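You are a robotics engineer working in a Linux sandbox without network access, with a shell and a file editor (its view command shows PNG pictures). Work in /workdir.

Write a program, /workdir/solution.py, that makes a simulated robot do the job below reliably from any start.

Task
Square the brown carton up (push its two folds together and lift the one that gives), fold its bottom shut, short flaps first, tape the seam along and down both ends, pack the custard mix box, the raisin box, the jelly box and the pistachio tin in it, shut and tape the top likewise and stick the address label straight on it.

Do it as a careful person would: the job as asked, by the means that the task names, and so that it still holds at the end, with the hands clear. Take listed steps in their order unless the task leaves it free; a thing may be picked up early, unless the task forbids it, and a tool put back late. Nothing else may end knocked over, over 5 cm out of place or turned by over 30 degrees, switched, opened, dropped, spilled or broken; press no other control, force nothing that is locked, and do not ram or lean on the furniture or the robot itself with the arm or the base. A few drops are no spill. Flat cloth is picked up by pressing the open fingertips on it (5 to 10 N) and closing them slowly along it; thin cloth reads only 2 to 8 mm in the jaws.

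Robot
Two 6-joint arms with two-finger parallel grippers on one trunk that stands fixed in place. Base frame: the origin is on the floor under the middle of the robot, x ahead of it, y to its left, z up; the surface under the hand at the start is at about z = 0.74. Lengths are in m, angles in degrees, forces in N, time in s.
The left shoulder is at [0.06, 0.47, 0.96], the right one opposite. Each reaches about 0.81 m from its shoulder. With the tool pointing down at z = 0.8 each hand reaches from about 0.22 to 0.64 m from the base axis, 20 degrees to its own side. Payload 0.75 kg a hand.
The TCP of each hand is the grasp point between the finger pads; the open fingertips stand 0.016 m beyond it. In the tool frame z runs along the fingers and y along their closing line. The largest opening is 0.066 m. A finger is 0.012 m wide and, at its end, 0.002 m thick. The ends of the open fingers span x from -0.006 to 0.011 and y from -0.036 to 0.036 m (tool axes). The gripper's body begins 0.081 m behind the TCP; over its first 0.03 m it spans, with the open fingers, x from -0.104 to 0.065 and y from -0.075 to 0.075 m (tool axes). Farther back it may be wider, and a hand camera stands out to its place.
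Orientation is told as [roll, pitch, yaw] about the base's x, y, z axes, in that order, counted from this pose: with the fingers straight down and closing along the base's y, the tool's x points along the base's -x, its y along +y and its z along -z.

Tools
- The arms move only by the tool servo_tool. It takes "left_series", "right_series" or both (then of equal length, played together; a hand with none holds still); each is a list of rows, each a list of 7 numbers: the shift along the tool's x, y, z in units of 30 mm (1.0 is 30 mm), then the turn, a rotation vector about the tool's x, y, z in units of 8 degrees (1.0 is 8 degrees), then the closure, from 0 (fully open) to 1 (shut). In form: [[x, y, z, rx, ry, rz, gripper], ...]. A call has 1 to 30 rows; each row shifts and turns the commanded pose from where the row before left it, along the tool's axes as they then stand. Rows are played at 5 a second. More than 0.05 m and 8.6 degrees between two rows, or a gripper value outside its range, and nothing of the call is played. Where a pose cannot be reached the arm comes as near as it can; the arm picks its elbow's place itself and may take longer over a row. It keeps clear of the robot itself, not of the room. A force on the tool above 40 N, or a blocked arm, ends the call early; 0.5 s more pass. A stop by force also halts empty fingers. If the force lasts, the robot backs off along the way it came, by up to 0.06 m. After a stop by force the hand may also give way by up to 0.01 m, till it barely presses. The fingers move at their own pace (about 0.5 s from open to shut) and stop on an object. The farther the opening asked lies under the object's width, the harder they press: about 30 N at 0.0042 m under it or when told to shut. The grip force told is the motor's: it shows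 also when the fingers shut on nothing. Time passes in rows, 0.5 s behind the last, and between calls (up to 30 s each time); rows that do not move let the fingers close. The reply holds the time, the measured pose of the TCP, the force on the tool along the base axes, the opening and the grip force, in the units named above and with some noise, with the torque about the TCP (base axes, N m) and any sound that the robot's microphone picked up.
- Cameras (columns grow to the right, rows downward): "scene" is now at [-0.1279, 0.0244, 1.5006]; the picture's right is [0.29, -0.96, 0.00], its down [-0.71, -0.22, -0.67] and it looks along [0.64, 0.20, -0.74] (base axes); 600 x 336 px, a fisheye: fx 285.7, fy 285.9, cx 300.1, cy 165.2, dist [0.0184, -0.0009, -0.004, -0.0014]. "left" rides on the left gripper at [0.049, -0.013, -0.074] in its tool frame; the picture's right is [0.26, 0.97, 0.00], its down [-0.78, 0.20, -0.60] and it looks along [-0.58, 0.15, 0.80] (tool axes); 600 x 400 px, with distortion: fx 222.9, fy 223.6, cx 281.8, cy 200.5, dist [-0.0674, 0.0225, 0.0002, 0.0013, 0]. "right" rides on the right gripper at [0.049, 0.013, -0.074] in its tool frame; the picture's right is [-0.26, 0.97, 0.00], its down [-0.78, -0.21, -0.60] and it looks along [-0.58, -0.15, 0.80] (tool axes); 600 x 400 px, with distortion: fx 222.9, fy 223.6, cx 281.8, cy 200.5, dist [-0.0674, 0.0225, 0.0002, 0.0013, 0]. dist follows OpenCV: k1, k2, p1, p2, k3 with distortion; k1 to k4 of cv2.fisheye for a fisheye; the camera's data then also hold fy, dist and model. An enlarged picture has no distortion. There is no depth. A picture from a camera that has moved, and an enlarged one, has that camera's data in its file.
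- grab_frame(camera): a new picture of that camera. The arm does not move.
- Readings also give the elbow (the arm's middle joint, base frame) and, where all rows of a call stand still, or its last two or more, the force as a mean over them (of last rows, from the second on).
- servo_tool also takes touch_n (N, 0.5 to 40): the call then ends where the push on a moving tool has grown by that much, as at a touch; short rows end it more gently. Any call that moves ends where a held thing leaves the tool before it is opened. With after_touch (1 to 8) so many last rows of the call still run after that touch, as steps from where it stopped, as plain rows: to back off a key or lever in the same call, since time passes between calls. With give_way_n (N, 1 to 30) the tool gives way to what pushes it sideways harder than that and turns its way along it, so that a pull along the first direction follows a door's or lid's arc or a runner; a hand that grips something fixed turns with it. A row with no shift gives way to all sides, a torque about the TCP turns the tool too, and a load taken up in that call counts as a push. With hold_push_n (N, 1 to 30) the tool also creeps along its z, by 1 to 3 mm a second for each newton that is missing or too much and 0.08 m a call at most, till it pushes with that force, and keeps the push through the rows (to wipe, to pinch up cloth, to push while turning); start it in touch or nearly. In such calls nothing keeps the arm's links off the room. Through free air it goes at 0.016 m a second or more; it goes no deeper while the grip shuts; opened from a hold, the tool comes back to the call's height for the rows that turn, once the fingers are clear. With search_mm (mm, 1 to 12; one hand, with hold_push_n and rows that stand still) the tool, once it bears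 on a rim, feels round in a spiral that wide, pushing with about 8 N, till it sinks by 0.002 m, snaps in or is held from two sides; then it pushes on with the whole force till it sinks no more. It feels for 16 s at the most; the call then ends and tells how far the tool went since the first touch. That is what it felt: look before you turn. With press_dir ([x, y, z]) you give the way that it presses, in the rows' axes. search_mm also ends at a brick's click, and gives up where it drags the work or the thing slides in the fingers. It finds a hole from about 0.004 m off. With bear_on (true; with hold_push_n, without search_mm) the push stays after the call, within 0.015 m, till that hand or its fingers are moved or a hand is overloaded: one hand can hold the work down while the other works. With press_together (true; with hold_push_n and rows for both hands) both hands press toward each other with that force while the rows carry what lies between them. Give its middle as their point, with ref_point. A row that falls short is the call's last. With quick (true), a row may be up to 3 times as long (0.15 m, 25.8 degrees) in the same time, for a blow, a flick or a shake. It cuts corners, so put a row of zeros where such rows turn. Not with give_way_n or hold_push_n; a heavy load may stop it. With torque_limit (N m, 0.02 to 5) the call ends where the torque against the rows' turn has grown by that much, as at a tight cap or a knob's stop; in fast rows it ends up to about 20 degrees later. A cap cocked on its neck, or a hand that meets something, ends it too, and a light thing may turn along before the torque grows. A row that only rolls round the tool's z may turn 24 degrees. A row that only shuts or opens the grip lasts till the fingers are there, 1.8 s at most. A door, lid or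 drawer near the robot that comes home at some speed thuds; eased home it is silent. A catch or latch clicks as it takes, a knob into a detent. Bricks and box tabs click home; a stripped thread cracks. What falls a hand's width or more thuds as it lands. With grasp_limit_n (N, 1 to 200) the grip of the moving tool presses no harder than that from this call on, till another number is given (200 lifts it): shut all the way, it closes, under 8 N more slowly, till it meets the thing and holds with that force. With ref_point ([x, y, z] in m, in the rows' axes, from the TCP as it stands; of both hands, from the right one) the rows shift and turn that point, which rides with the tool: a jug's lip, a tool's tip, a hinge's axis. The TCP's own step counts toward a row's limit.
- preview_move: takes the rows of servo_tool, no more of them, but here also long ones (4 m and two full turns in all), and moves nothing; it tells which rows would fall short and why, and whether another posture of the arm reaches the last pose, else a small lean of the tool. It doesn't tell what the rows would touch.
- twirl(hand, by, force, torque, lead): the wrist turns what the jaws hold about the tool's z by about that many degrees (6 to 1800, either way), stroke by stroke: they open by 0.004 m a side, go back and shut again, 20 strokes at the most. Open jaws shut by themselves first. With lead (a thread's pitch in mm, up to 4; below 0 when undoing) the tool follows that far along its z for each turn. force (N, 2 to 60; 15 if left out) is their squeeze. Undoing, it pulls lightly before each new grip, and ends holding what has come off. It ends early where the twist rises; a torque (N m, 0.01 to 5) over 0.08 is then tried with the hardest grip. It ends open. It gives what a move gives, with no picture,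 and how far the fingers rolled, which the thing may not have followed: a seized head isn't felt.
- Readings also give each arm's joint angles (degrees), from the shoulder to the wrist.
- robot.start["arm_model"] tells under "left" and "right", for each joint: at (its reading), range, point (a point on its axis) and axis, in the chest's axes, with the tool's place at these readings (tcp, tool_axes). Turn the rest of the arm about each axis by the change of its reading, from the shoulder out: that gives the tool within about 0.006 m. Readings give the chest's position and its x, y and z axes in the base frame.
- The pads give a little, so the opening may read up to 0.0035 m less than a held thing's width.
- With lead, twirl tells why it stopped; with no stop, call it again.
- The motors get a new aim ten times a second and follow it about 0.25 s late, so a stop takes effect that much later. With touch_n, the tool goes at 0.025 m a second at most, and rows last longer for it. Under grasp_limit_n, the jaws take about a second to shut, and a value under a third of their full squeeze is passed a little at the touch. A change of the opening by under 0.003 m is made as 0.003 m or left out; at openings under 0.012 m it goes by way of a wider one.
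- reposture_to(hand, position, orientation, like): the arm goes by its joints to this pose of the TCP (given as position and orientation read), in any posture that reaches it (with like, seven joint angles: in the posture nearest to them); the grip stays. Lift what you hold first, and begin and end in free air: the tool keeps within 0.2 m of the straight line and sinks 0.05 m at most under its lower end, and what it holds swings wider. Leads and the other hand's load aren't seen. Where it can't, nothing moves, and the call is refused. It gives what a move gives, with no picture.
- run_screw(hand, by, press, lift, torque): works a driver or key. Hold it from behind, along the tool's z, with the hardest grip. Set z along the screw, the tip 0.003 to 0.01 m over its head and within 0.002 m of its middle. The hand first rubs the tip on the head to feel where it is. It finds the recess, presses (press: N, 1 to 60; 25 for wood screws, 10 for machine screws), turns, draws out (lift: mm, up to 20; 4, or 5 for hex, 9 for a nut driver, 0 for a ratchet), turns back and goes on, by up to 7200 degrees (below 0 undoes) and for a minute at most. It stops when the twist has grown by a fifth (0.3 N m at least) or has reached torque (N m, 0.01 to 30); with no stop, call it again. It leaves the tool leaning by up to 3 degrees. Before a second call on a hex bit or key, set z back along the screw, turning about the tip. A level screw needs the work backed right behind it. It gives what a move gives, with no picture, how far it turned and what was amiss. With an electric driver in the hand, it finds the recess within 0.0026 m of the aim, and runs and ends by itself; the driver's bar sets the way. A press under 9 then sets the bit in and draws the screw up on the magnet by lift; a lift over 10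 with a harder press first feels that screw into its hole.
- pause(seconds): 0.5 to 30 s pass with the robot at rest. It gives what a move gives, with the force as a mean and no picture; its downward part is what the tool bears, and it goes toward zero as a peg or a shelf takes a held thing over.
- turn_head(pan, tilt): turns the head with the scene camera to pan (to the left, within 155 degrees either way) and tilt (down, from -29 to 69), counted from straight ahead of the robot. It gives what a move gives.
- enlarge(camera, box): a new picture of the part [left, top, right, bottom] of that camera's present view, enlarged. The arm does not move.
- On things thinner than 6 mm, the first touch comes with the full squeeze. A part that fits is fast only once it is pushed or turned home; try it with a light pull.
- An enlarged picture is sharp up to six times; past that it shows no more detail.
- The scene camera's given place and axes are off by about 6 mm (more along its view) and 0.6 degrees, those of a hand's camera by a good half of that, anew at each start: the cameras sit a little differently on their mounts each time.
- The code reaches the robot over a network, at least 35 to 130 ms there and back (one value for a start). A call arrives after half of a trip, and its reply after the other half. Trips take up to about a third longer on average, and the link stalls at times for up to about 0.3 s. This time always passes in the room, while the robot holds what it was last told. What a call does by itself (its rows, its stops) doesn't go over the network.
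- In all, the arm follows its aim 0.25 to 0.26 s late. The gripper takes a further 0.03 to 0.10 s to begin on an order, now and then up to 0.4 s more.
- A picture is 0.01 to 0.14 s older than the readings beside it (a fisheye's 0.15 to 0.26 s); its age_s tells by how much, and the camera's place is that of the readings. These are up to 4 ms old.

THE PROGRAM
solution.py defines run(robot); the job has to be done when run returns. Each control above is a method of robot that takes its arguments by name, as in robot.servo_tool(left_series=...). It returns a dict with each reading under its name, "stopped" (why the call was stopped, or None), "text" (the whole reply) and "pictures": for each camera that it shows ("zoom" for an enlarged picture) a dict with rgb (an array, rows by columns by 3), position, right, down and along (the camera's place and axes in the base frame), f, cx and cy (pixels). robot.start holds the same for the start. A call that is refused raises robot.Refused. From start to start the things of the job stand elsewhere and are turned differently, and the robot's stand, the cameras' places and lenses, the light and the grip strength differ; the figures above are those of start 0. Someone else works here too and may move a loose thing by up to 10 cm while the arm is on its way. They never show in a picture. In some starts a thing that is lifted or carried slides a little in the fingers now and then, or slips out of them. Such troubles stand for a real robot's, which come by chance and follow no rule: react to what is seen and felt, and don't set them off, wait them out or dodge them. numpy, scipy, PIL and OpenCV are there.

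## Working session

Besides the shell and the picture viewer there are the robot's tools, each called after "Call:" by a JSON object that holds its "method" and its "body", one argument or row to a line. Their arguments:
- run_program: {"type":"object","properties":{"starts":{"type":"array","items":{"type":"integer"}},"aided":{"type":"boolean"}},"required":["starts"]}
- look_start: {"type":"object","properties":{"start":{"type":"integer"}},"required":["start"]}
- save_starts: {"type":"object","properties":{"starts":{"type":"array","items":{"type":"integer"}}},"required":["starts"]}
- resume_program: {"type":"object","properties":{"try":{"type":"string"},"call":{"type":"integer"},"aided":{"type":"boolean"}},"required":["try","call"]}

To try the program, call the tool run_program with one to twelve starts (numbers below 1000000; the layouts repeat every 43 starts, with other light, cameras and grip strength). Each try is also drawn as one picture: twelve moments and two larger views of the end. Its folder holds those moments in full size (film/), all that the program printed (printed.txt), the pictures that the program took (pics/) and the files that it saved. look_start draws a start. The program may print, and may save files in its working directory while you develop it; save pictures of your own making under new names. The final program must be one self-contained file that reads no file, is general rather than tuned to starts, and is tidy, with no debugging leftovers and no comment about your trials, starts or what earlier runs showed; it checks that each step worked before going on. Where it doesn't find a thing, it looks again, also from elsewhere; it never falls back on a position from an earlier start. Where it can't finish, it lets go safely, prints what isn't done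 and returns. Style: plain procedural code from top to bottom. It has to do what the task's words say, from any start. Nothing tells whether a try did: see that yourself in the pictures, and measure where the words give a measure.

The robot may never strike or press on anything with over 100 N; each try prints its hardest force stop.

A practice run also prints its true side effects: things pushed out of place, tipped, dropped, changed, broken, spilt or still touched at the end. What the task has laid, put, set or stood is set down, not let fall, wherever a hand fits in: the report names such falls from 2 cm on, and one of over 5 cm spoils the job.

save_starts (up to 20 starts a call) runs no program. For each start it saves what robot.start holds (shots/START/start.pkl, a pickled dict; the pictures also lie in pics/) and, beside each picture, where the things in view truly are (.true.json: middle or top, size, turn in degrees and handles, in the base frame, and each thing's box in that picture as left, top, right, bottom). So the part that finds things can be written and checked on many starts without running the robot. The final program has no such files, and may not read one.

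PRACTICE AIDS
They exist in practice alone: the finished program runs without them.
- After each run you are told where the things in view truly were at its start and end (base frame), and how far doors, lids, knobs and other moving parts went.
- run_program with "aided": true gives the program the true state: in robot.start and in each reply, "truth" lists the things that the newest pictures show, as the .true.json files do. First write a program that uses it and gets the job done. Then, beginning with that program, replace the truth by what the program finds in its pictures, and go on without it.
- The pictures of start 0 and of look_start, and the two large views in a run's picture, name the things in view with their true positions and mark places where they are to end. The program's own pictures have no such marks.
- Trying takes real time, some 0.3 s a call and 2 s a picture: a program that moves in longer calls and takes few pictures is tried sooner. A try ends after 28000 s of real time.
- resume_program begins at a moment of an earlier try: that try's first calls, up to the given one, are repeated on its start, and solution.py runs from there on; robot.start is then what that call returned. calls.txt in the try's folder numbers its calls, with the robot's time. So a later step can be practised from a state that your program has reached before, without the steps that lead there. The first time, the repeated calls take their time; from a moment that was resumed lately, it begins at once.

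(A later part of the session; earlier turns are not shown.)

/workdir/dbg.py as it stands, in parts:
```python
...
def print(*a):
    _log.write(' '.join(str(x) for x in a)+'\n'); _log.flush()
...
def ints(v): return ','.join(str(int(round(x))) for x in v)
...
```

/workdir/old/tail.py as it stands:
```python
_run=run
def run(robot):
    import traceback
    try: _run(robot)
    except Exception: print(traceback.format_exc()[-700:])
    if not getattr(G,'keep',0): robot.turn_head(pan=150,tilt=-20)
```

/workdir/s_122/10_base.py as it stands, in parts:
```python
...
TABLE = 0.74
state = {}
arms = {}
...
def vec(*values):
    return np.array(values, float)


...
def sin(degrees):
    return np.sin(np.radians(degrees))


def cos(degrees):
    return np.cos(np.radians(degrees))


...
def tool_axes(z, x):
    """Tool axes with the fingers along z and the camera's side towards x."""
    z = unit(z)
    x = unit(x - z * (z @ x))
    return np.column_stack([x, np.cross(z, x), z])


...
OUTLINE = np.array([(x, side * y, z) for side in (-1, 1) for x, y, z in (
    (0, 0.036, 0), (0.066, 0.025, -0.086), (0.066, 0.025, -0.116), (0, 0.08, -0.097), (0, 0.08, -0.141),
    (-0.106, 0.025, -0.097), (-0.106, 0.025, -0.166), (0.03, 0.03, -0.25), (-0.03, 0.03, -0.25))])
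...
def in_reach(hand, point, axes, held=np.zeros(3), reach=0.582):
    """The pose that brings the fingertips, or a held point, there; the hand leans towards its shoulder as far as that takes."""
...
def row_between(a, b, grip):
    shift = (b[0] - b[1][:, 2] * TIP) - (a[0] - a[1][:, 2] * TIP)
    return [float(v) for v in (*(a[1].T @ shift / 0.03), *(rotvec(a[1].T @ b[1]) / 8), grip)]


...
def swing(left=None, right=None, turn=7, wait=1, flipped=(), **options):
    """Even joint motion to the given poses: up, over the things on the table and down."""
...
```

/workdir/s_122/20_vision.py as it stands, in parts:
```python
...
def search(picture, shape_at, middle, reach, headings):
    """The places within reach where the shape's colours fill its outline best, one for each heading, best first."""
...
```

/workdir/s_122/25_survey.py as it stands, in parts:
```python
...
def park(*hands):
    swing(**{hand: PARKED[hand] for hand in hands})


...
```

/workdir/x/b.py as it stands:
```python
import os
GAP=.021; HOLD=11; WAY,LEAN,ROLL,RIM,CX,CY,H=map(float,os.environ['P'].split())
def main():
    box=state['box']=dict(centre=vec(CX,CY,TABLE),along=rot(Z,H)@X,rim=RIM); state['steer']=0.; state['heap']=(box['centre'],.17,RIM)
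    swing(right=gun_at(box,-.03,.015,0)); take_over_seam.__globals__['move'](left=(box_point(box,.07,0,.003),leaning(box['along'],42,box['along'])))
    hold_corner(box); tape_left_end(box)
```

```bash
cd /workdir && cat s/20_vision.py s/25_survey.py
```

```text
# ---------------------------------------------------------------- seeing
# A shape is a list of (colour, corners) pairs, each a convex solid.

HUES = {'brown': (67, 13, 0.24), 'yellow': (82, 9, 0.6), 'red': (36, 12, 0.45), 'orange': (67, 12, 0.62),
        'green': (150, 32, 0.16), 'purple': (-31, 35, 0.14)}
TURNS = np.arange(-42, 43, 6)


def in_view(picture, points):
    height, width = picture['rgb'].shape[:2]
    pixels = project(picture, points)
    offset = points - picture['position']
    ahead = offset @ picture['along'] > 0.25 * np.linalg.norm(offset, axis=-1)
    return pixels, ahead & (pixels > 0).all(-1) & (pixels < (width - 1, height - 1)).all(-1)


def sample(image, pixels):
    flat = pixels.reshape(-1, 2)
    return ndimage.map_coordinates(image, [flat[:, 1], flat[:, 0]], order=1, cval=np.nan).reshape(pixels.shape[:-1])


def table_colour(picture):
    grid = np.stack(np.meshgrid(np.arange(0.22, 0.62, 0.01), np.arange(-0.55, 0.45, 0.01), [TABLE]), -1).reshape(-1, 3)
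    pixels, seen = in_view(picture, grid)
    if seen.sum() < 40:
        return vec(215, 182, 146)
    colours = picture['rgb'][pixels[seen, 1].astype(int), pixels[seen, 0].astype(int)].astype(float)
    return np.median(colours[colours.min(1) >= 0.8 * np.percentile(colours.min(1), 95)], 0)


def develop(picture, white=None):
    """Adds hue, saturation and brightness, all counted from the colour of the table."""
    picture = dict(picture, white=table_colour(picture) if white is None else white)
    light = cv2.GaussianBlur(picture['rgb'].astype(np.float32), (0, 0), 0.7) / picture['white'].astype(np.float32)
    red, green, blue = np.moveaxis(np.log(light + 0.04), -1, 0)
    a, b = (red - green) / 2 ** 0.5, (red + green - 2 * blue) / 6 ** 0.5
    picture.update(hue=np.degrees(np.arctan2(b, a)), saturation=np.hypot(a, b), value=light.max(-1), pale=light.min(-1))
    return picture


def likeness(picture, colour):
    """How much each pixel looks like that colour, 0 to 1."""
    if colour == 'white':
        return np.clip(picture['pale'] / 0.3 - 1, 0, 1) * np.clip(2 - picture['saturation'] / 0.11, 0, 1)
    if colour == 'edge':
        slope = ndimage.gaussian_gradient_magnitude(np.log(picture['value'] + 0.03), 1.2)
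        return np.clip(slope / 0.012 - 0.25, 0, 1) * np.clip(2 - ndimage.maximum_filter(picture['saturation'], 7) / 0.15, 0, 1)
    if colour not in picture:
        hue, spread, strength = HUES[colour]
        picture[colour] = (np.clip(2 - np.abs(wrap(picture['hue'] - hue)) / spread * 1.2, 0, 1)
                           * np.clip(picture['saturation'] / strength * 1.3 - 0.55, 0, 1)
                           * np.clip(picture['value'] / 0.06 - 1, 0, 1))
        if colour == 'brown':
            picture[colour] *= np.clip((0.75 - picture['saturation']) / 0.1, 0, 1)
    return picture[colour]


def block(middle, along, size):
    """Corners of an upright block with its top's middle at that point."""
    return np.array([middle + along * size[0] * a + np.cross(along, Z) * size[1] * b - Z * size[2] * c
                     for a in (-0.5, 0.5) for b in (-0.5, 0.5) for c in (0, 1)])


def drum(middle, axis, radius, length):
    """Corners of a cylinder that reaches from that point against its axis."""
    spoke = unit(np.cross(axis, vec(0.6, 0.7, 0.4))) * radius
    ring = np.array([middle + spoke * cos(a) + np.cross(axis, spoke) * sin(a) for a in range(0, 360, 15)])
    return np.vstack([ring, ring - axis * length])


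def contour(picture, shape, spacing):
    """Points along the shape's outline, as (solid, corner, next corner, share), with their outward normals."""
    hulls, found, normals = [], [], []
    for _, corners in shape:
        offset = corners - picture['position']
        flat = np.stack([offset @ picture['right'], offset @ picture['down']], -1)
        flat = (flat / np.maximum(offset @ picture['along'], 0.01)[:, None] * picture['f']).astype(np.float32)
        hulls.append((flat, cv2.convexHull(flat, returnPoints=False)[:, 0]))
    for number, (flat, order) in enumerate(hulls):
        corners = shape[number][1]
        for i, j in zip(order, np.roll(order, -1)):
            count = min(40, max(1, int(np.linalg.norm(flat[j] - flat[i]) / spacing)))
            shares = (np.arange(count) + 0.5) / count
            points = corners[i] + shares[:, None] * (corners[j] - corners[i])
            pixels, seen = in_view(picture, points)
            way = project(picture, points + (corners[j] - corners[i]) * 0.01) - pixels
            normal = way[:, ::-1] * (1, -1) / (np.linalg.norm(way, axis=1, keepdims=True) + 1e-9)
            depths = (corners[[i, j]] - picture['position']) @ picture['along']
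            for share, out, inside in zip(shares, normal, seen):
                k = share * depths[1] / (depths[0] + share * (depths[1] - depths[0]))
                spot = tuple(map(float, flat[i] + k * (flat[j] - flat[i]) + out * 2))
                if inside and not any(cv2.pointPolygonTest(other[hull], spot, False) > 0
                                      for n, (other, hull) in enumerate(hulls) if n != number):
                    found.append((number, i, j, share))
                    normals.append(out)
    return found, np.array(normals).reshape(-1, 2)


def contour_points(shape, found):
    first = np.cumsum([0] + [len(corners) for _, corners in shape])
    corners = np.vstack([corners for _, corners in shape])
    number, i, j = np.array(found)[:, :3].astype(int).T
    share = np.array(found)[:, 3:]
    return corners[first[number] + i] * (1 - share) + corners[first[number] + j] * share


def match_edges(picture, shape, reach):
    """For each point of the outline, the nearby pixel where the shape's colour ends."""
    depth = np.linalg.norm(shape[0][1].mean(0) - picture['position'])
    found, normals = contour(picture, shape, max(2.5, 0.004 * picture['f'] / depth))
    if not found:
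        return [], normals, normals, 0
    points = contour_points(shape, found)
    pixels = project(picture, points)
    scale = picture['f'] / np.linalg.norm(points - picture['position'], axis=1)
    reach = np.maximum(2.0, reach * scale)
    steps = np.arange(-np.ceil(reach.max()) - 4, np.ceil(reach.max()) + 4.1, 0.5)
    lines = pixels[:, None] + normals[:, None] * steps[:, None]
    profiles = np.zeros(lines.shape[:2])
    for number, (colour, _) in enumerate(shape):
        mine = np.array([entry[0] == number for entry in found])
        profiles[mine] = sample(likeness(picture, colour), lines[mine])
    fall = -ndimage.gaussian_filter1d(profiles, 2.4, order=1, mode='nearest') * 6
    score = np.nan_to_num(fall) * (np.abs(steps) <= reach[:, None]) * (1 - 0.3 * np.abs(steps) / reach[:, None])
    best = np.clip(score.argmax(1), 1, len(steps) - 8)
    rows = np.arange(len(found))
    before, peak, after = (np.nan_to_num(fall[rows, best + k]) for k in (-1, 0, 1))
    offset = steps[best] + 0.25 * np.clip((after - before) / np.maximum(2 * peak - before - after, 1e-6), -1, 1)
    dark = picture.get('dark', 0.3)    # What is darker is taken for a robot arm in front of the shape.
    lit = sample(picture['value'], lines[rows, best + 7]) > dark
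    hidden = ~(sample(picture['value'], pixels + normals * 3) > dark)
    if shape[0][0] == 'white':
        lit, hidden = True, ~(sample(picture['value'], pixels - normals * 3) > dark)
    good = (peak > 0.35) & lit
    return ([entry for entry, keep in zip(found, good) if keep], (normals / np.hypot(0.8, 0.0011 * scale)[:, None])[good],
            (pixels + normals * offset[:, None])[good], int((good | ~hidden).sum()))


def fit(scene, guess, spread, reaches=(0.02, 0.012, 0.006, 0.004)):
    """Moves the numbers of a scene, a function that gives (picture, shape) pairs, till the outlines fit.

    Gives the numbers, and the share and the count of the outline's visible points that lie on an edge.
    """
    guess, spread = np.array(guess, float), np.array(spread, float)
    numbers, close, visible = guess, 0, 1
    for reach in reaches:
        matches = [match_edges(picture, shape, reach) for picture, shape in scene(numbers)]

        def misses(values):
            return np.concatenate([np.zeros(0)] + [
                ((project(picture, contour_points(shape, found)) - targets) * normals).sum(1)
                for (picture, shape), (found, normals, targets, _) in zip(scene(values), matches) if found])

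        now = misses(numbers)
        slopes = np.column_stack([(misses(numbers + step * 0.01) - now) / 0.01 for step in np.diag(spread)])
        for _ in range(5):
            weights = 0.3 / (1 + (now / (reach * 200)) ** 2)
            step = np.linalg.solve(slopes.T @ (slopes * weights[:, None]) + np.eye(len(guess)),
                                   slopes.T @ (now * weights) + (numbers - guess) / spread)
            numbers = numbers - step * spread
            now = misses(numbers)
        close, visible = int((np.abs(now) < 1.5).sum()), max(1, sum(match[3] for match in matches))
    return numbers, close / visible, close


def search(picture, shape_at, middle, reach, headings):
    """The places within reach where the shape's colours fill its outline best, one for each heading, best first."""
    eye, found = picture['position'], []
    corners = np.vstack([corners for _, corners in shape_at(vec(*middle[:2], headings[0]))])
    level, size = corners[:, 2].mean(), np.linalg.norm(corners[:, :2] - middle[:2], axis=1).max() * 1.7
    cell = max(size / 45, reach / 120)
    half, span = int(size / cell), int(reach / cell)
    marks = np.arange(-half - span, half + span + 1) * cell
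    grid = np.stack(np.meshgrid(middle[0] + marks, middle[1] + marks, [level], indexing='ij'), -1)[:, :, 0]
    pixels, seen = in_view(picture, grid)
    farthest = 0.8 if shape_at(vec(*middle[:2], 0))[0][0] == 'orange' else 0.65    # The printed sheet shows cartons and labels.
    within = (np.linalg.norm(grid[..., :2] - middle[:2], axis=-1) < reach) & (grid[..., 0] > 0.19) & (grid[..., 0] < farthest)
    plans = {}
    for angle in headings:
        masks, scores = {}, 0
        for colour, corners in shape_at(vec(*middle[:2], angle)):
            cast = eye[:2] + (corners - eye)[:, :2] * (level - eye[2]) / (corners[:, 2:] - eye[2])
            cells = np.round((cast - middle[:2])[:, ::-1] / cell + half).astype(np.int32)
            cv2.fillConvexPoly(masks.setdefault(colour, np.zeros((2 * half + 1,) * 2, np.float32)), cv2.convexHull(cells), 1)
        for colour, mask in masks.items():
            if colour not in plans:
                plans[colour] = (np.nan_to_num(sample(likeness(picture, colour), pixels)) * seen).astype(np.float32)
            ring = cv2.dilate(mask, np.ones((9, 9))) - np.max(list(masks.values()), 0)
            ring = np.maximum(ring, 0)
            scores = scores + cv2.filter2D(plans[colour], -1, mask / mask.sum() - 0.7 * ring / ring.sum()) / len(masks)
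        best = np.unravel_index(np.where(within, scores, -1).argmax(), scores.shape)
        found.append((scores[best], vec(*grid[best][:2], angle)))
    return sorted(found, key=lambda entry: -entry[0])


def spot(picture, shape_at, middle, reach, headings):
    """Where the shape roughly is in this picture, or None."""
    for _ in range(2):
        score, middle = search(picture, shape_at, middle, reach, headings)[0]
        reach = min(reach, 0.05)
    return middle if score > 0.15 else None


def close_up(picture, shape):
    corners = np.vstack([corners for _, corners in shape])
    middle = (corners.min(0) + corners.max(0)) / 2
    return enlarge(picture, middle, np.linalg.norm(corners - middle, axis=1).max() + 0.03)


def measure(pictures, shape_at, guess, spread, reaches=(0.014, 0.008, 0.005, 0.003)):
    return fit(lambda numbers: [(picture, shape_at(numbers)) for picture in pictures], guess, spread, reaches)


def match(camera, shape_at, guess, spread, reach, headings):
    """The numbers of a shape, which begin with its place, from one new picture, and how well they fit."""
    picture = grab(camera)
    place = spot(picture, lambda place: shape_at(np.append(place, guess[3:])), guess, reach, headings)
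    if place is None:
        return guess, 0
    guess = np.append(place, guess[3:])
    if camera == 'scene':
        picture = close_up(picture, shape_at(guess))
    numbers, share, count = measure([picture], shape_at, guess, spread)
    seen(picture, shape_at, numbers, share, count)
    return numbers, share * (count > 10)


def sight(camera, shape_at, guess, spread, reach, headings, least=0.4):
    """As `match`, but only the numbers, and None if the shape isn't seen well."""
    numbers, share = match(camera, shape_at, guess, spread, reach, headings)
    return numbers if share > least else None


def find(what, shape_at, guess, spread=(0.01, 0.01, 5), reach=0.13, headings=None, least=0.4):
    """Looks with the head; if that fails, again with the arms aside, and then with a hand's camera."""
    headings = guess[2] + TURNS if headings is None else headings
    numbers = sight('scene', shape_at, guess, spread, reach, headings, least)
    if numbers is None:
        park(*[hand for hand in HANDS if not arms[hand]['holds']])
        numbers = sight('scene', shape_at, guess, spread, reach + 0.08, headings, least)
    for hand in HANDS[::1 if guess[1] > 0 else -1]:
        if numbers is None and not arms[hand]['holds']:
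            point = vec(guess[0], guess[1], TABLE + 0.05)
            view = looking_at(hand, point, unit(shoulder(hand) - point + Z * 0.9), 0.4, point - shoulder(hand))
            if allowed(solve(hand, view)):
                swing(**{hand: view}, wait=3)
                numbers = sight(hand, shape_at, guess, spread, reach, headings, least + 0.2)
                park(hand)
    if numbers is None:
        raise RuntimeError(f'the {what} is not to be seen')
    return numbers


def looking_at(hand, point, back, distance, side):
    """The pose whose camera looks at a point from the direction `back`, with the camera's side towards `side`."""
    camera, view = vec(0.049, -0.013 * SIDE[hand], -0.074 - TIP), vec(-0.58, 0.15 * SIDE[hand], 0.8)
    axes = tool_axes(-back, side) @ tool_axes(view, X).T
    return point + unit(back) * distance - axes @ camera, axes
# ---------------------------------------------------------------- the things and the first survey
# A place on the table is (x, y, heading).

GOODS = {'custard mix box': ('yellow', (0.095, 0.052, 0.042)), 'pistachio tin': ('green', (0.055, 0.055, 0.043)),
         'jelly box': ('red', (0.078, 0.05, 0.028)), 'raisin box': ('purple', (0.072, 0.046, 0.03))}
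BOARD, BOARD_SIZE = TABLE + 0.01, (0.24, 0.21)
GUN_SIDES = {'plate': (0.029, 0, 0), 'hub': (0.029, 0, 180), 'hub and handle': (0.027, -4, 180),
             'roll and handle': (0.049, -22, -90), 'roll and roller': (0.087, 49, -90)}
PARKED = {'left': (vec(0.33, 0.5, 1.0), DOWN), 'right': (vec(0.3, -0.64, 1.0), DOWN)}


def park(*hands):
    swing(**{hand: PARKED[hand] for hand in hands})


def frame_at(place, height=TABLE):
    """Middle and lengthwise direction of a thing at that place."""
    return vec(place[0], place[1], height), vec(cos(place[2]), sin(place[2]), 0)


def goods_size(name):
    """Length, width and height of a thing as it lies."""
    return vec(*GOODS[name][1])[[0, 2, 1] if name in state['on_side'] else [0, 1, 2]]


def goods_shape(name, place, foot):
    colour, size = GOODS[name][0], goods_size(name)
    top, along = frame_at(place, foot + size[2])
    lit = size - vec(0.0008, 0.0008, 0.002)
    return [(colour, drum(top, Z, lit[0] / 2 - 0.001, lit[2] - 0.001) if 'tin' in name else block(top, along, lit))]


def flat_shape(place):
    """The place is the middle between the two folds of the flat carton, and its heading points to the left one.

    A fourth number tells by what angle the tube has risen.
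    """
    middle, along = frame_at(place)
    angle = place[3] if len(place) > 3 else 2
    back, up = 0.15 * cos(angle), 0.15 * sin(angle)
    panels = [(0.13, (-0.03, 0.004), (0.179, 0.004)), (0.127, (0.18 - back, 0.005 + up), (0.179, 0.005)),
              (0.13, (-0.032 - back, 0.006 + up), (0.18 - back, 0.007 + up)), (0.127, (-0.03, 0.002), (-0.032 - back, 0.002 + up))]
    return [('brown', np.array([middle + along * u + np.cross(along, Z) * v + Z * z for u, z in ends for v in (-half, half)]))
            for half, *ends in panels[:len(place)]]


def board_shape(place):
    """The four edges of the board that the goods stand on."""
    middle, along = frame_at(place, BOARD - 0.002)
    return [('edge', block(middle + way * side * length / 2, np.cross(way, Z), (width, 0.006, 0.006)))
            for way, (length, width) in ((along, BOARD_SIZE), (np.cross(along, Z), BOARD_SIZE[::-1])) for side in (-1, 1)]


def gun_shape(middle, axes, hub=False):
    """The handle and the roll of tape, or only the red hub of that."""
    x, y, z = axes.T
    handle = np.array([middle + x * a + y * b + z * c
                       for a in (-0.1525, -0.0255) for b in (-0.0273, -0.0066) for c in (-0.014, 0.016)])
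    colour, radius, width = ('red', 0.036, 0.0005) if hub else ('orange', 0.0525, 0.0485)
    return [(colour, drum(middle + x * 0.0364 + y * 0.0096 + z * 0.027, z, radius, width)), ('red', handle)]


def lying_gun(place):
    """The gun as it lies on its plate, or as it has fallen."""
    height, pitch, roll = GUN_SIDES[state['gun_side']]
    return gun_shape(vec(place[0], place[1], TABLE + height), rot(Z, place[2]) @ rot(Y, pitch) @ rot(X, roll))


def survey_poses(hand, targets, count):
    """Poses that look at the targets from postures as unlike each other as may be."""
    options = []
    for target in targets:
        for bearing in range(0, 360, 45):
            for rise in (45, 72):
                for roll in range(20, 360, 60):
                    pose = looking_at(hand, target, rot(Z, bearing) @ (X * cos(rise) + Z * sin(rise)), 0.28, rot(Z, roll) @ X)
                    q = solve(hand, pose)
                    if (allowed(q) and 28 < q[4] < 112 and 40 < q[2] < 135 and np.abs(q[[3, 5]]).max() < 130
                            and 0.22 < pose[0][0] < 0.52 and clears(hand, q)):
                        options.append((q * (2, 2, 2, 1, 1, 0.6), pose))
    chosen = [min(options, key=lambda option: option[0][3] ** 2 + option[0][5] ** 2)]
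    while len(chosen) < count:
        chosen.append(max(options, key=lambda option: min(np.linalg.norm(option[0] - q) for q, _ in chosen)))
    return [pose for _, pose in sorted(chosen, key=lambda option: option[0][5])]


def shape_of(name, place):
    if name in GOODS:
        return goods_shape(name, place, BOARD)
    return flat_shape(place) if name == 'carton' else lying_gun(place)


def find_thing(name, near=None):
    """Place of a thing as it lies at the start, sought near its last place or over its part of the table."""
    region, reach, headings = {'carton': ((0.4, -0.15, 90), 0.3, range(0, 180, 6)),
                               'tape gun': ((0.45, -0.52, 0), 0.3, range(0, 360, 10))
                               }.get(name, ((0.38, 0.2, 0), 0.33, range(0, 180, 10)))
    guess, reach = (vec(*region), reach) if near is None else (near, 0.13)
    return find(name, lambda place: shape_of(name, place), guess, reach=reach, headings=headings)


def calibrate(pictures, places):
    """Finds how the joints and the cameras stand off their readings, and with that the places of the things."""
    def unpack(numbers):
        return (dict(zip(HANDS, numbers[:12].reshape(2, 6))), dict(zip(HANDS + ('scene',), numbers[12:30].reshape(3, 6))),
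                dict(zip(places, numbers[30:].reshape(-1, 3))))

    def scene(numbers):
        offsets, mounts, spots = unpack(numbers)
        shape = [solid for name, place in spots.items() for solid in shape_of(name, place)]
        return [(placed(p, mounts[p['camera']], offsets.get(p['camera'])), shape) for p in pictures]

    guess = np.concatenate([np.zeros(30)] + list(places.values()))
    spread = ([0.4, 0.4, 0.4, 1, 1.5, 3.5] * 2 + ([0.002] * 3 + [0.3] * 3) * 2 + [0.005] * 3 + [0.5] * 3
              + [0.01, 0.01, 5] * len(places))
    numbers, share, _ = fit(scene, guess, spread, (0.025, 0.02, 0.012, 0.008, 0.005, 0.004))
    return unpack(numbers), share


def table_goes_on(start, way, width):
    """How far the table goes on from a point in that direction, seen over that width to either side."""
    picture, steps = grab('scene'), np.arange(0, 0.2, 0.002)
    grid = start + way * steps[:, None, None] + np.cross(Z, way) * np.arange(-width, width, 0.01)[:, None]
    bright = np.nanpercentile(sample(picture['pale'], project(picture, grid)), 80, axis=1) > 0.65
    return steps[max(np.cumprod(bright).sum() - 1, 0)]


def off_edge(place):
    """The place, moved ahead along the left arm's reach where the table stands far off."""
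    return np.append(place[:2] + vec(1, 0.7) * np.clip(state['edge'] - 0.255, 0, 0.07), place[2:])


def survey():
    """Finds the things, and looks at them with both hands to learn where the hands truly are."""
    park(*HANDS)
    turn_head(-4, 52)
    state['edge'] = 0.4 - table_goes_on(vec(0.4, -0.1, TABLE), -X, 0.4)
    print('edge', state['edge'])
    places = {name: find_thing(name) for name in (*GOODS, 'carton', 'tape gun')}
    for _ in range(3):
        goods = vec(*np.mean([places[name][:2] for name in GOODS], 0), BOARD + 0.02)
        carton, gun = frame_at(places['carton'])[0], frame_at(places['tape gun'], TABLE + 0.03)[0]
        pictures = []
        for hand, targets in (('left', [goods, (goods + carton) / 2]), ('right', [carton, gun, (goods + carton) / 2])):
            for pose in survey_poses(hand, targets, 7):
                swing(**{hand: pose}, wait=3)
                pictures.append(grab(hand))
            park(hand)
        whole = grab('scene')
        pictures += [enlarge(whole, goods, 0.19), enlarge(whole, carton, 0.24), enlarge(whole, gun, 0.19)]
        moved = [name for name in places if not lies_at(pictures[-3:], shape_of(name, places[name]))]
        places.update({name: find_thing(name, places[name]) for name in moved})
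        if moved:
            continue
        (offsets, mounts, spots), share = calibrate(pictures, places)
        print('CAL', share, offsets, mounts)
        if share > 0.55:
            state.update(mounts=mounts, places=spots, goods={name: np.append(spots[name], BOARD) for name in GOODS})
            for hand in HANDS:
                arms[hand].update(offset=offsets[hand], joints=arms[hand]['joints'] + offsets[hand])
                arms[hand]['aim'] = chain(hand, arms[hand]['joints'])[0]
            return
    raise RuntimeError('the pictures of the hands and the head do not agree')


def lies_at(pictures, shape, least=0.35):
    """Whether the pictures show the shape where it is thought to be."""
    shift, share, count = measure(pictures, lambda shift: [(colour, corners + vec(*shift, 0)) for colour, corners in shape],
                                  (0, 0), (0.005, 0.005), (0.006, 0.004))
    print('  lies', np.round(shift * 1000, 1), round(share, 2), count)
    return share > least and count > 10 and np.linalg.norm(shift) < 0.004
```

```bash
cd /workdir && cat sqstat.py && python3 sqstat.py 122 124 | cut -c1-220 | head -50; grep -n 'sq \|TROUBLE' runs/124_start33/log.txt | cut -c1-170 | head -40
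```

```text
import sys,re,glob
for d in sorted(sum((glob.glob(f'runs/{a}_*') for a in sys.argv[1:]),[])):
    try: L=open(d+'/log.txt').read().split('\n')
    except OSError: continue
    s=''; fl=''
    for l in L:
        m=re.match(r'flat \[\s*(\S+)\s+(\S+)\s+(\S+?)\s*\]',l)
        if m: fl=f'({float(m[1])*1000:.0f},{float(m[2])*1000:.0f},{float(m[3]):.0f})'
        m=re.match(r'\[(\d+)\] sq (\d+) (\d+) w=(\S+) span=(\d+)/(\d+)(.*)',l)
        if not m: continue
        r=re.search(r'\|r \S+,(\d+) e\S+ F(\S+)',m[7]); lz=re.search(r'\|l \S+,(\d+) e',m[7])
        if m[2]=='0' and m[3]=='3': s+=f'\n   {fl} '
        elif m[2]=='0': s+=f'z{lz[1] if lz else "?"}/{r[1] if r else "?"} F{m[3]}:{r[2] if r else ""} {m[5]} '
        elif int(m[2])<=30 and int(m[3])>6: s+=f'| {m[2]}:w{float(m[4]):.0f} {m[5]} z{r[1] if r else "?"} '
    print(d.split('/')[1],s.replace('\n','',1))
122_start100    (392,-108,81) z?/16 F20:-5,-22,1 352 | 9:w2 353 z39 | 20:w2 355 z66 | 30:w33 345 z92 
122_start101    (369,-239,86) z3/18 F20:0,-23,-3 352 | 9:w12 352 z43 | 20:w22 349 z69 | 30:w32 344 z93 
122_start112    (394,-125,91) z1/16 F20:-2,-22,2 352 | 9:w12 351 z42 | 20:w23 348 z71 | 30:w33 343 z94 
122_start87    (404,-192,93) z3/14 F20:2,-22,1 351 | 9:w2 352 z41 | 20:w2 353 z67 | 30:w2 354 z92 
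   (404,-192,93) z3/17 F22:1,-24,3 351 | 9:w13 350 z45 | 20:w23 346 z70 | 30:w34 341 z94 
122_start88    (364,-254,100) z1/17 F20:5,-23,-1 350 | 9:w11 349 z42 | 20:w23 346 z71 | 30:w33 341 z95 
122_start91    (394,-189,93) z2/14 F20:3,-21,0 350 | 9:w2 345 z41 | 20:w2 345 z67 | 30:w2 340 z91 
   (397,-199,93) z2/13 F20:2,-21,0 350 | 9:w2 345 z41 | 20:w2 344 z68 | 30:w2 337 z94 
   (396,-227,93) z2/16 F20:3,-23,-3 350 | 9:w2 352 z40 | 20:w2 353 z67 | 30:w2 355 z92 
   (396,-227,93) z2/19 F22:2,-25,-2 350 | 9:w12 350 z44 | 20:w23 347 z72 | 30:w33 342 z95 
122_start93    (365,-201,92) z1/16 F20:1,-23,2 351 | 9:w12 351 z43 | 20:w23 347 z69 | 30:w34 342 z94 
122_start95    (401,-247,89) z2/17 F20:3,-21,-3 352 | 9:w12 351 z41 | 20:w24 348 z69 | 30:w34 341 z93 
122_start96    (391,-173,81) z2/22 F20:-2,0,0 282 
   (393,-172,81) z2/17 F20:-7,-18,1 351 | 9:w12 350 z43 | 20:w23 346 z70 | 30:w34 340 z94 
122_start97    (379,-218,93) z1/19 F20:2,-23,-3 352 | 9:w12 352 z43 | 20:w23 349 z70 | 30:w34 343 z96 
122_start98    (393,-147,93) z0/17 F20:-1,-21,2 353 | 9:w11 352 z41 | 20:w23 348 z69 | 30:w34 342 z96 
122_start99    (374,-141,81) z?/17 F20:-7,-23,3 350 | 9:w12 349 z43 | 20:w23 346 z70 | 30:w34 341 z94 
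124_start33    (397,-185,99) z3/18 F20:7,-22,-3 350 | 9:w2 344 z43 | 20:w2 342 z68 | 30:w2 337 z93 
   (391,-188,101) z3/13 F20:7,-20,-4 349 | 9:w2 344 z39 | 20:w2 342 z65 | 30:w2 337 z91 
   (388,-190,102) z3/14 F20:7,-22,-3 348 | 9:w2 344 z39 | 20:w2 342 z66 | 30:w2 337 z91 
   (388,-187,102) z3/14 F20:6,-22,-3 349 | 9:w2 344 z39 | 20:w2 342 z66 | 30:w2 337 z91 
   (391,-188,101) z3/16 F20:6,-21,-3 349 | 9:w2 344 z40 | 20:w2 342 z69 | 30:w2 335 z93 
124_start34    (351,-225,84) z1/16 F20:-1,-22,-1 350 | 9:w13 349 z44 | 20:w23 346 z70 | 30:w34 340 z95 
124_start39    (412,-171,97) z2/15 F20:5,-23,4 351 | 9:w2 352 z40 | 20:w2 353 z67 | 30:w2 355 z91 
   (412,-171,97) z2/17 F22:4,-25,1 351 
   (411,-170,97) z2/14 F20:4,-22,1 351 | 9:w2 353 z39 | 20:w2 354 z66 | 30:w2 355 z91 
   (411,-170,97) z2/17 F22:5,-24,3 351 | 9:w12 351 z42 | 20:w23 347 z70 | 30:w33 342 z94 
29:[81] sq 0 3 w=2.0 span=352/352 |l 371,-2,3 e2,3,2 F-6,14,12 |r 423,-351,15 e0,3,0 F4,-3,-3
30:[82] sq 0 20 w=2.0 span=350/352 |l 372,-4,3 e3,1,2 F-11,33,16 |r 423,-350,18 e0,4,3 F7,-22,-3
31:[83] sq 9 20 w=2.0 span=344/352 |l 373,-6,3 e4,0,2 F-10,30,16 |r 418,-344,43 e-4,7,4 F3,-16,-1
32:[84] sq 20 17 w=2.0 span=342/349 |l 373,-6,3 e4,0,2 F-9,27,16 |r 417,-338,68 e-4,6,3 F5,-14,0
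33:[85] sq 30 12 w=2.0 span=337/344 |l 373,-6,3 e4,0,2 F-7,22,12 |r 417,-327,93 e-3,7,3 F1,-8,0
35:TROUBLE [86] square the carton up: a move was stopped in row 6 (right hand): the held thing left the tool; the commanded pose is now the measured one play:244<move:279
48:TROUBLE [123] square the carton up: a move was stopped in row 3 (left hand): the force on the tool passed its limit at 40 N (the readings are from after the stop); the
66:[174] sq 0 3 w=2.0 span=351/352 |l 358,-6,3 e2,3,2 F-8,14,10 |r 421,-352,13 e-2,3,-2 F3,-2,-2
67:[175] sq 0 20 w=2.0 span=349/352 |l 360,-8,3 e3,1,2 F-6,24,13 |r 420,-351,13 e-3,4,-2 F7,-20,-4
68:[176] sq 9 20 w=2.0 span=344/352 |l 360,-9,3 e4,0,2 F-6,21,12 |r 417,-346,39 e-6,7,0 F6,-20,-1
69:[177] sq 20 17 w=2.0 span=342/349 |l 360,-9,3 e4,0,2 F-6,22,11 |r 416,-341,65 e-6,5,-1 F5,-15,0
70:[178] sq 30 12 w=2.0 span=337/344 |l 360,-10,3 e4,0,2 F-6,16,1 |r 417,-330,91 e-2,6,1 F4,-9,1
72:TROUBLE [179] square the carton up: a move was stopped in row 6 (right hand): the held thing left the tool; the commanded pose is now the measured one play:244<move:27
90:[229] sq 0 3 w=2.0 span=351/352 |l 354,-8,3 e2,4,2 F-11,21,17 |r 421,-352,13 e-2,4,-2 F2,-2,-3
91:[230] sq 0 20 w=2.0 span=348/352 |l 356,-10,3 e4,2,2 F-10,30,17 |r 420,-352,14 e-3,4,-1 F7,-22,-3
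92:[231] sq 9 20 w=2.0 span=344/352 |l 356,-11,3 e5,1,2 F-11,28,16 |r 418,-347,39 e-5,7,1 F8,-19,-3
93:[232] sq 20 17 w=2.0 span=342/349 |l 356,-11,3 e5,1,2 F-12,32,18 |r 417,-342,66 e-4,6,0 F6,-15,1
94:[233] sq 30 12 w=2.0 span=337/344 |l 356,-11,3 e5,0,2 F-10,24,8 |r 418,-331,91 e-2,7,2 F4,-10,1
96:TROUBLE [234] square the carton up: a move was stopped in row 6 (right hand): the held thing left the tool; the commanded pose is now the measured one play:244<move:27
114:[283] sq 0 3 w=2.0 span=351/352 |l 354,-5,3 e3,3,2 F-5,15,15 |r 420,-350,12 e-2,4,-2 F2,-2,-3
115:[284] sq 0 20 w=2.0 span=349/352 |l 355,-7,3 e4,2,2 F-10,28,18 |r 420,-350,14 e-3,4,-1 F6,-22,-3
116:[285] sq 9 20 w=2.0 span=344/352 |l 356,-8,3 e4,1,2 F-8,26,16 |r 416,-345,39 e-6,7,1 F6,-17,-2
117:[286] sq 20 17 w=2.0 span=342/349 |l 356,-8,3 e4,0,2 F-8,28,14 |r 415,-339,66 e-6,5,0 F6,-14,0
118:[287] sq 30 12 w=2.0 span=337/344 |l 356,-9,3 e4,0,2 F-9,23,5 |r 416,-328,91 e-3,6,1 F1,-10,1
119:[288] sq 45 6 w=2.0 span=322/327 |l 355,-24,3 e0,-2,-1 F-3,8,0 |r 414,-318,120 e-2,4,0 F0,-4,-1
121:TROUBLE [289] square the carton up: a move was stopped in row 6 (right hand): the held thing left the tool; the commanded pose is now the measured one play:244<move:2
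139:[340] sq 0 3 w=2.0 span=353/352 |l 355,-7,3 e1,3,2 F-6,11,8 |r 424,-352,15 e0,3,0 F3,-2,-5
140:[341] sq 0 20 w=2.0 span=349/352 |l 357,-8,3 e2,2,2 F-12,28,12 |r 421,-351,16 e-3,5,1 F6,-21,-3
141:[342] sq 9 20 w=2.0 span=344/352 |l 357,-9,3 e3,1,2 F-9,27,12 |r 420,-345,40 e-5,8,2 F5,-17,-2
142:[343] sq 20 17 w=2.0 span=342/349 |l 357,-9,3 e3,1,2 F-9,27,14 |r 420,-339,69 e-3,7,4 F7,-15,0
143:[344] sq 30 12 w=2.0 span=335/344 |l 357,-11,3 e2,-1,2 F-5,15,-1 |r 421,-328,93 e0,8,4 F3,-9,1
145:TROUBLE [345] square the carton up: a move was stopped in row 6 (right hand): the held thing left the tool; the commanded pose is now the measured one play:244<move:2
```

```bash
cd /workdir && ls shots | tr '\n' ' '; cat > /tmp/f.py <<'E'
import re,glob,numpy as np
L={}
for d in sorted(glob.glob('runs/*_start*')):
    n=int(d.split('/')[1].split('_')[0]); s=int(d.split('start')[1])
    if n<95: continue
    try: t=open(d+'/log.txt').read()
    except OSError: continue
    if '== 0' not in t: continue
    m=re.findall(r'^flat \[\s*(\S+)\s+(\S+)\s+(\S+?)\s*\].*goal \[\s*(\S+)\s+(\S+)\s+(\S+?)\s*\]',t,re.M)
    if m: L[s%43]=(n,s,[[float(x) for x in a] for a in m],re.search(r'edge (\S+)',t)[1][:5])
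wrap=lambda a:(a+180)%360-180
for k in sorted(L):
    n,s,m,e=L[k]; o=f'{k} ({n}/{s}) e={e}'
    for a in m[:4]:
        turn=wrap(a[5]-a[2]); q=round((90-np.clip(turn/2,-40,40)-a[2])/90); first=wrap(a[2]+90*q)
        o+=f' | {a[0]*1000:.0f},{a[1]*1000:.0f},{wrap(a[2]):.0f} f{first:.0f}{"s" if q%2 else "F"}'
    print(o,len(m))
E
python3 /tmp/f.py
```

```text
0 1 10 11 12 13 14 15 16 17 18 19 2 3 4 5 6 7 8 9 0 (95/43) e=0.215 | 338,-204,86 f86F | 390,-211,93 f93F 2
1 (122/87) e=0.25 | 404,-192,93 f93F 1
2 (122/88) e=0.252 | 423,-393,83 f83F | 434,-292,83 f83F | 364,-254,100 f100F 3
3 (120/3) e=0.252 | 440,-210,82 f82F | 376,-220,92 f92F 2
4 (120/4) e=0.25 | 410,-208,96 f96F | 362,-236,93 f93F 2
5 (122/91) e=0.216 | 430,-211,106 f106F | 394,-189,93 f93F | 397,-199,93 f93F | 396,-227,93 f93F 4
6 (121/6) e=0.208 | 396,-121,101 f101F 1
7 (122/93) e=0.244 | 382,-251,82 f82F | 365,-201,92 f92F 2
8 (95/51) e=0.243 | 483,-105,103 f103F | 393,-117,93 f93F 2
9 (122/95) e=0.248 | 401,-247,89 f89F 1
10 (122/96) e=0.214 | 419,-155,72 f72F | 391,-173,81 f81F | 377,-237,95 f95F | 393,-172,81 f81F 4
11 (122/97) e=0.234 | 438,-209,76 f76F | 379,-218,93 f93F 2
12 (122/98) e=0.224 | 424,-152,84 f84F | 393,-147,93 f93F 2
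13 (122/99) e=0.256 | 412,-106,104 f104F | 374,-141,81 f81F 2
14 (122/100) e=0.222 | 416,3,-173 f97s | 390,-111,131 f131F | 406,-73,84 f84F | 392,-108,81 f81F 4
15 (122/101) e=0.216 | 392,-234,114 f114F | 369,-239,86 f86F 2
16 (110/59) e=0.212 | 392,-128,86 f86F 1
17 (121/17) e=0.254 | 424,-102,109 f109F | 364,-120,81 f81F 2
18 (110/61) e=0.234 | 294,-122,79 f79F | 360,-110,81 f81F 2
19 (110/62) e=0.212 | 399,-100,90 f90F | 384,-119,81 f81F 2
20 (121/20) e=0.262 | 433,-212,85 f85F | 362,-219,81 f81F 2
21 (95/21) e=0.235 | 438,-241,63 f63F | 362,-256,96 f96F 2
23 (95/23) e=0.311 | 484,-134,105 f105F | 394,-175,93 f93F 2
24 (95/24) e=0.235 | 384,-154,103 f103F | 382,-182,93 f93F 2
25 (95/25) e=0.215 | 441,-163,82 f82F | 364,-140,93 f93F 2
26 (122/112) e=0.254 | 402,-94,78 f78F | 405,-78,77 f77F | 394,-125,91 f91F 3
27 (95/27) e=0.247 | 477,-201,80 f80F | 394,-219,94 f94F 2
33 (124/33) e=0.254 | 502,-174,118 f118F | 397,-185,99 f99F | 402,-219,100 f100F | 406,-221,100 f100F 11
34 (124/34) e=0.236 | 413,-246,155 f155F | 351,-225,84 f84F 2
39 (124/39) e=0.34 | 396,-223,81 f81F | 412,-171,97 f97F | 414,-188,96 f96F | 411,-170,97 f97F 4
```

```bash
cd /workdir && cat runs/123_start34/printed.txt | cut -c1-250 | head -30; sed -n '60,100p' runs/123_start34/calls.txt | cut -c1-260; grep -n 'carry\|SHORT\|flat' runs/124_start34/log.txt | head -20 | cut -c1-220
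```

```text
Trouble while trying to square the carton up: it found no way there; nothing moved
Trouble while trying to draw the left hand back: it found no way there; nothing moved
Trouble while trying to draw the left hand back: it found no way there; nothing moved
Trouble while trying to draw the left hand back: it found no way there; nothing moved
Trouble while trying to square the carton up: it found no way there; nothing moved
Trouble while trying to draw the left hand back: it found no way there; nothing moved
Trouble while trying to draw the left hand back: it found no way there; nothing moved
Trouble while trying to draw the left hand back: it found no way there; nothing moved
Trouble while trying to square the carton up: it found no way there; nothing moved
Trouble while trying to square the carton up: it found no way there; nothing moved
Trouble while trying to square the carton up: the carton is not to be seen
Trouble while trying to square the carton up: the carton is not to be seen
Not done: square the carton up; shut and tape the bottom; turn the carton over; stand the carton open; pack the custard mix box; pack the pistachio tin; pack the jelly box; pack the raisin box; shut and tape the top; take the label; stick the label o
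60 138.5 s servo_tool
61 139.5 s servo_tool
62 139.5 s grab_frame
63 139.7 s enlarge
64 141.3 s servo_tool
65 142.4 s servo_tool
66 143.4 s servo_tool
67 145.2 s servo_tool
68 146.1 s servo_tool
69 147.1 s servo_tool
70 147.9 s servo_tool
71 148.8 s servo_tool
72 149.5 s servo_tool
73 150.4 s servo_tool
74 151.2 s servo_tool
75 157.7 s servo_tool
76 158.6 s reposture_to
77 159.4 s reposture_to
78 163.3 s grab_frame
79 163.6 s enlarge
80 163.9 s grab_frame
81 164.0 s enlarge
82 169.6 s servo_tool
83 171.4 s servo_tool
84 172.4 s servo_tool
85 173.3 s servo_tool
86 173.4 s grab_frame
87 173.5 s enlarge
88 175.0 s servo_tool
89 176.1 s servo_tool
90 177.1 s servo_tool
91 178.9 s servo_tool
92 179.9 s servo_tool
93 181.0 s servo_tool
94 181.8 s servo_tool
95 182.7 s servo_tool
96 183.5 s servo_tool
97 184.3 s servo_tool
98 185.1 s servo_tool
99 191.6 s servo_tool
100 192.5 s reposture_to
20:flat [  0.4131  -0.2463 154.9059] 0.024140694447830846 goal [ 0.36 -0.23 81.  ] 0.017148517271388164
22:[65] carry 0.0 [0.476, -0.284, 0.753] -23.0 |l 271,-123,6 e2,1,4 F-10,13,3 |r 597,-275,9 e-2,3,4 F15,0,-3
23:[66] carry 0.2 [0.452, -0.297, 0.753] -37.0 |l 290,-91,5 e-5,-3,3 F-1,-8,-1 |r 572,-317,8 e-3,5,3 F9,-3,-2
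24:[67] carry 0.4 [0.428, -0.307, 0.754] -52.0 |l 327,-63,7 e0,-1,5 F-9,14,0 |r 536,-358,10 e-2,2,5 F10,-5,-4
25:[68] carry 0.6 [0.4, -0.311, 0.754] -67.0 |l 365,-48,5 e1,0,3 F2,2,-2 |r 491,-387,10 e-1,2,5 F7,-6,-3
26:[69] carry 0.8 [0.372, -0.31, 0.754] -82.0 |l 404,-47,6 e2,0,4 F-7,16,1 |r 439,-407,11 e0,2,6 F4,-6,-4
27:[70] carry 1.0 [0.344, -0.306, 0.755] -98.0 |l 438,-59,7 e1,-1,5 F-3,13,2 |r 382,-416,11 e1,1,6 F4,-6,-4
30:flat [ 0.3511 -0.2252 83.61  ] 0.007642311910256133 goal [ 0.36 -0.23 81.  ] 0.017148517271388164
```

```bash
cd /workdir && cat tail.py && cat > x/pv.py <<'E'
def main():
    park('right')
    for first in (155, 135, 90):
      across=vec(cos(first),sin(first),0); ahead=np.cross(across,Z)
      for y in (-0.12,-0.05):
        swing(left=in_reach('left', vec(0.33,y,TABLE+0.14), tool_axes(-Z,-ahead)))
        for z in (0.004,0.06,0.12):
          xs=np.arange(0.33,0.1,-0.01)
          path=[in_reach('left', vec(x,y,TABLE+z), tool_axes(-Z,-ahead)) for x in xs]
          sent=[arms['left']['sent']]+path
          rows=[row_between(a,b,1) for a,b in zip(sent,sent[1:])]
          r=state['robot'].r.preview_move(left_series=rows); t=r['text']; print(first,y,z,t[:330].replace('\n',' '))
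          import re
          m=re.search(r'rows? (\d+)',t)
          if m:
            p=path[int(m[1])-1]; pts=p[0]+OUTLINE@p[1].T; print('    tip',p[0],'outline',[ints(q*1000) for q in pts if q[0]<0.23 and q[2]<0.95])
E
./b.py k,pv
```

```text
def run(robot):
    robot=Spy(robot)
    try:
        wake_up(robot); restore(); main()
    except Exception: print(traceback.format_exc()[-800:])
    dump()
    if not state.get('keep'): robot.r.turn_head(pan=150,tilt=-20)
```

Call:
{"method": "run_program", "body": {
  "starts": [34],
  "aided": true
}}

```text
start 34: the program ran to its end; ended at 22 s after 26 calls; force stops 0; side effects: none; picture: runs/125_start34/film.png
truly, at the start (base frame, m): custard mix box middle [0.401, 0.209, 0.771], turned 118.0 degrees; brown carton inside top [0.327, -0.263, 0.818], turned -25.0 degrees; raisin box middle [0.299, 0.167, 0.765], turned 118.0 degrees; jelly box middle [0.35, 0.059, 0.764], turned -158.0 degrees; pistachio tin middle [0.454, 0.096, 0.771], turned 115.0 degrees; address label middle [0.591, 0.081, 0.815], turned -114.0 degrees; goods board middle [0.37, 0.134, 0.745], turned 115.0 degrees; brown carton left wall middle [0.32, -0.208, 0.748], turned to 2.0 degrees (shut 90.0, open 0.0); brown carton left top flap middle [0.357, -0.129, 0.748], turned to 0.0 degrees (shut 90.0, open 0.0); brown carton left bottom flap middle [0.283, -0.287, 0.748], turned to 0.0 degrees (shut 90.0, open 0.0); brown carton front top flap middle [0.386, -0.138, 0.742], turned to 0.0 degrees (shut 90.0, open 0.0); brown carton front bottom flap middle [0.309, -0.303, 0.742], turned to 0.0 degrees (shut 90.0, open 0.0); label feeder middle [0.614, 0.07, 0.777], turned -114.0 degrees; brown carton back wall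 middle [0.483, -0.284, 0.751], turned to 178.0 degrees (shut 90.0, open 0.0); brown carton back top flap middle [0.522, -0.201, 0.751], turned to 0.0 degrees (shut 90.0, open 0.0); brown carton back bottom flap middle [0.445, -0.367, 0.751], turned to 0.0 degrees (shut 90.0, open 0.0)
truly, at the end (base frame, m): brown carton middle [0.347, -0.221, 0.742], turned -25.0 degrees; custard mix box middle [0.401, 0.209, 0.771], turned 118.0 degrees; raisin box middle [0.299, 0.167, 0.765], turned 118.0 degrees; jelly box middle [0.35, 0.059, 0.764], turned -158.0 degrees; pistachio tin middle [0.454, 0.096, 0.771], turned 115.0 degrees; address label middle [0.591, 0.081, 0.815], turned -114.0 degrees; brown carton left top flap middle [0.357, -0.129, 0.748], turned to 0.0 degrees (shut 90.0, open 0.0); brown carton front top flap middle [0.386, -0.138, 0.742], turned to 0.0 degrees (shut 90.0, open 0.0); brown carton left wall middle [0.32, -0.208, 0.748], turned to 2.0 degrees (shut 90.0, open 0.0); goods board middle [0.37, 0.134, 0.745], turned 115.0 degrees; brown carton back top flap middle [0.522, -0.201, 0.751], turned to 0.0 degrees (shut 90.0, open 0.0); brown carton left bottom flap middle [0.283, -0.287, 0.748], turned to 0.0 degrees (shut 90.0, open 0.0); brown carton front bottom flap middle [0.309, -0.303, 0.742], turned to 0.0 degrees (shut 90.0, open 0.0); brown carton back wall middle [0.483, -0.284, 0.751], turned to 178.0 degrees (shut 90.0, open 0.0); red tape gun middle [0.459, -0.549, 0.769], turned 18.0 degrees; label feeder middle [0.614, 0.07, 0.777], turned -114.0 degrees
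truly, parts that move: brown carton left wall turns from 90 (shut) to 0 (open) degrees: 2 at the start, 2 to 2 on the way, 2 at the end; brown carton left top flap turns from 90 (shut) to 0 (open) degrees: 0 at the start, 0 to 0 on the way, 0 at the end; brown carton left bottom flap turns from 90 (shut) to 0 (open) degrees: 0 at the start, 0 to 0 on the way, 0 at the end; brown carton front top flap turns from 90 (shut) to 0 (open) degrees: 0 at the start, 0 to 0 on the way, 0 at the end; brown carton front bottom flap turns from 90 (shut) to 0 (open) degrees: 0 at the start, 0 to 0 on the way, 0 at the end; brown carton back wall turns from 90 (shut) to 0 (open) degrees: 178 at the start, 178 to 178 on the way, 178 at the end; brown carton back top flap turns from 90 (shut) to 0 (open) degrees: 0 at the start, 0 to 0 on the way, 0 at the end; brown carton back bottom flap turns from 90 (shut) to 0 (open) degrees: 0 at the start, 0 to 0 on the way, 0 at the end
```

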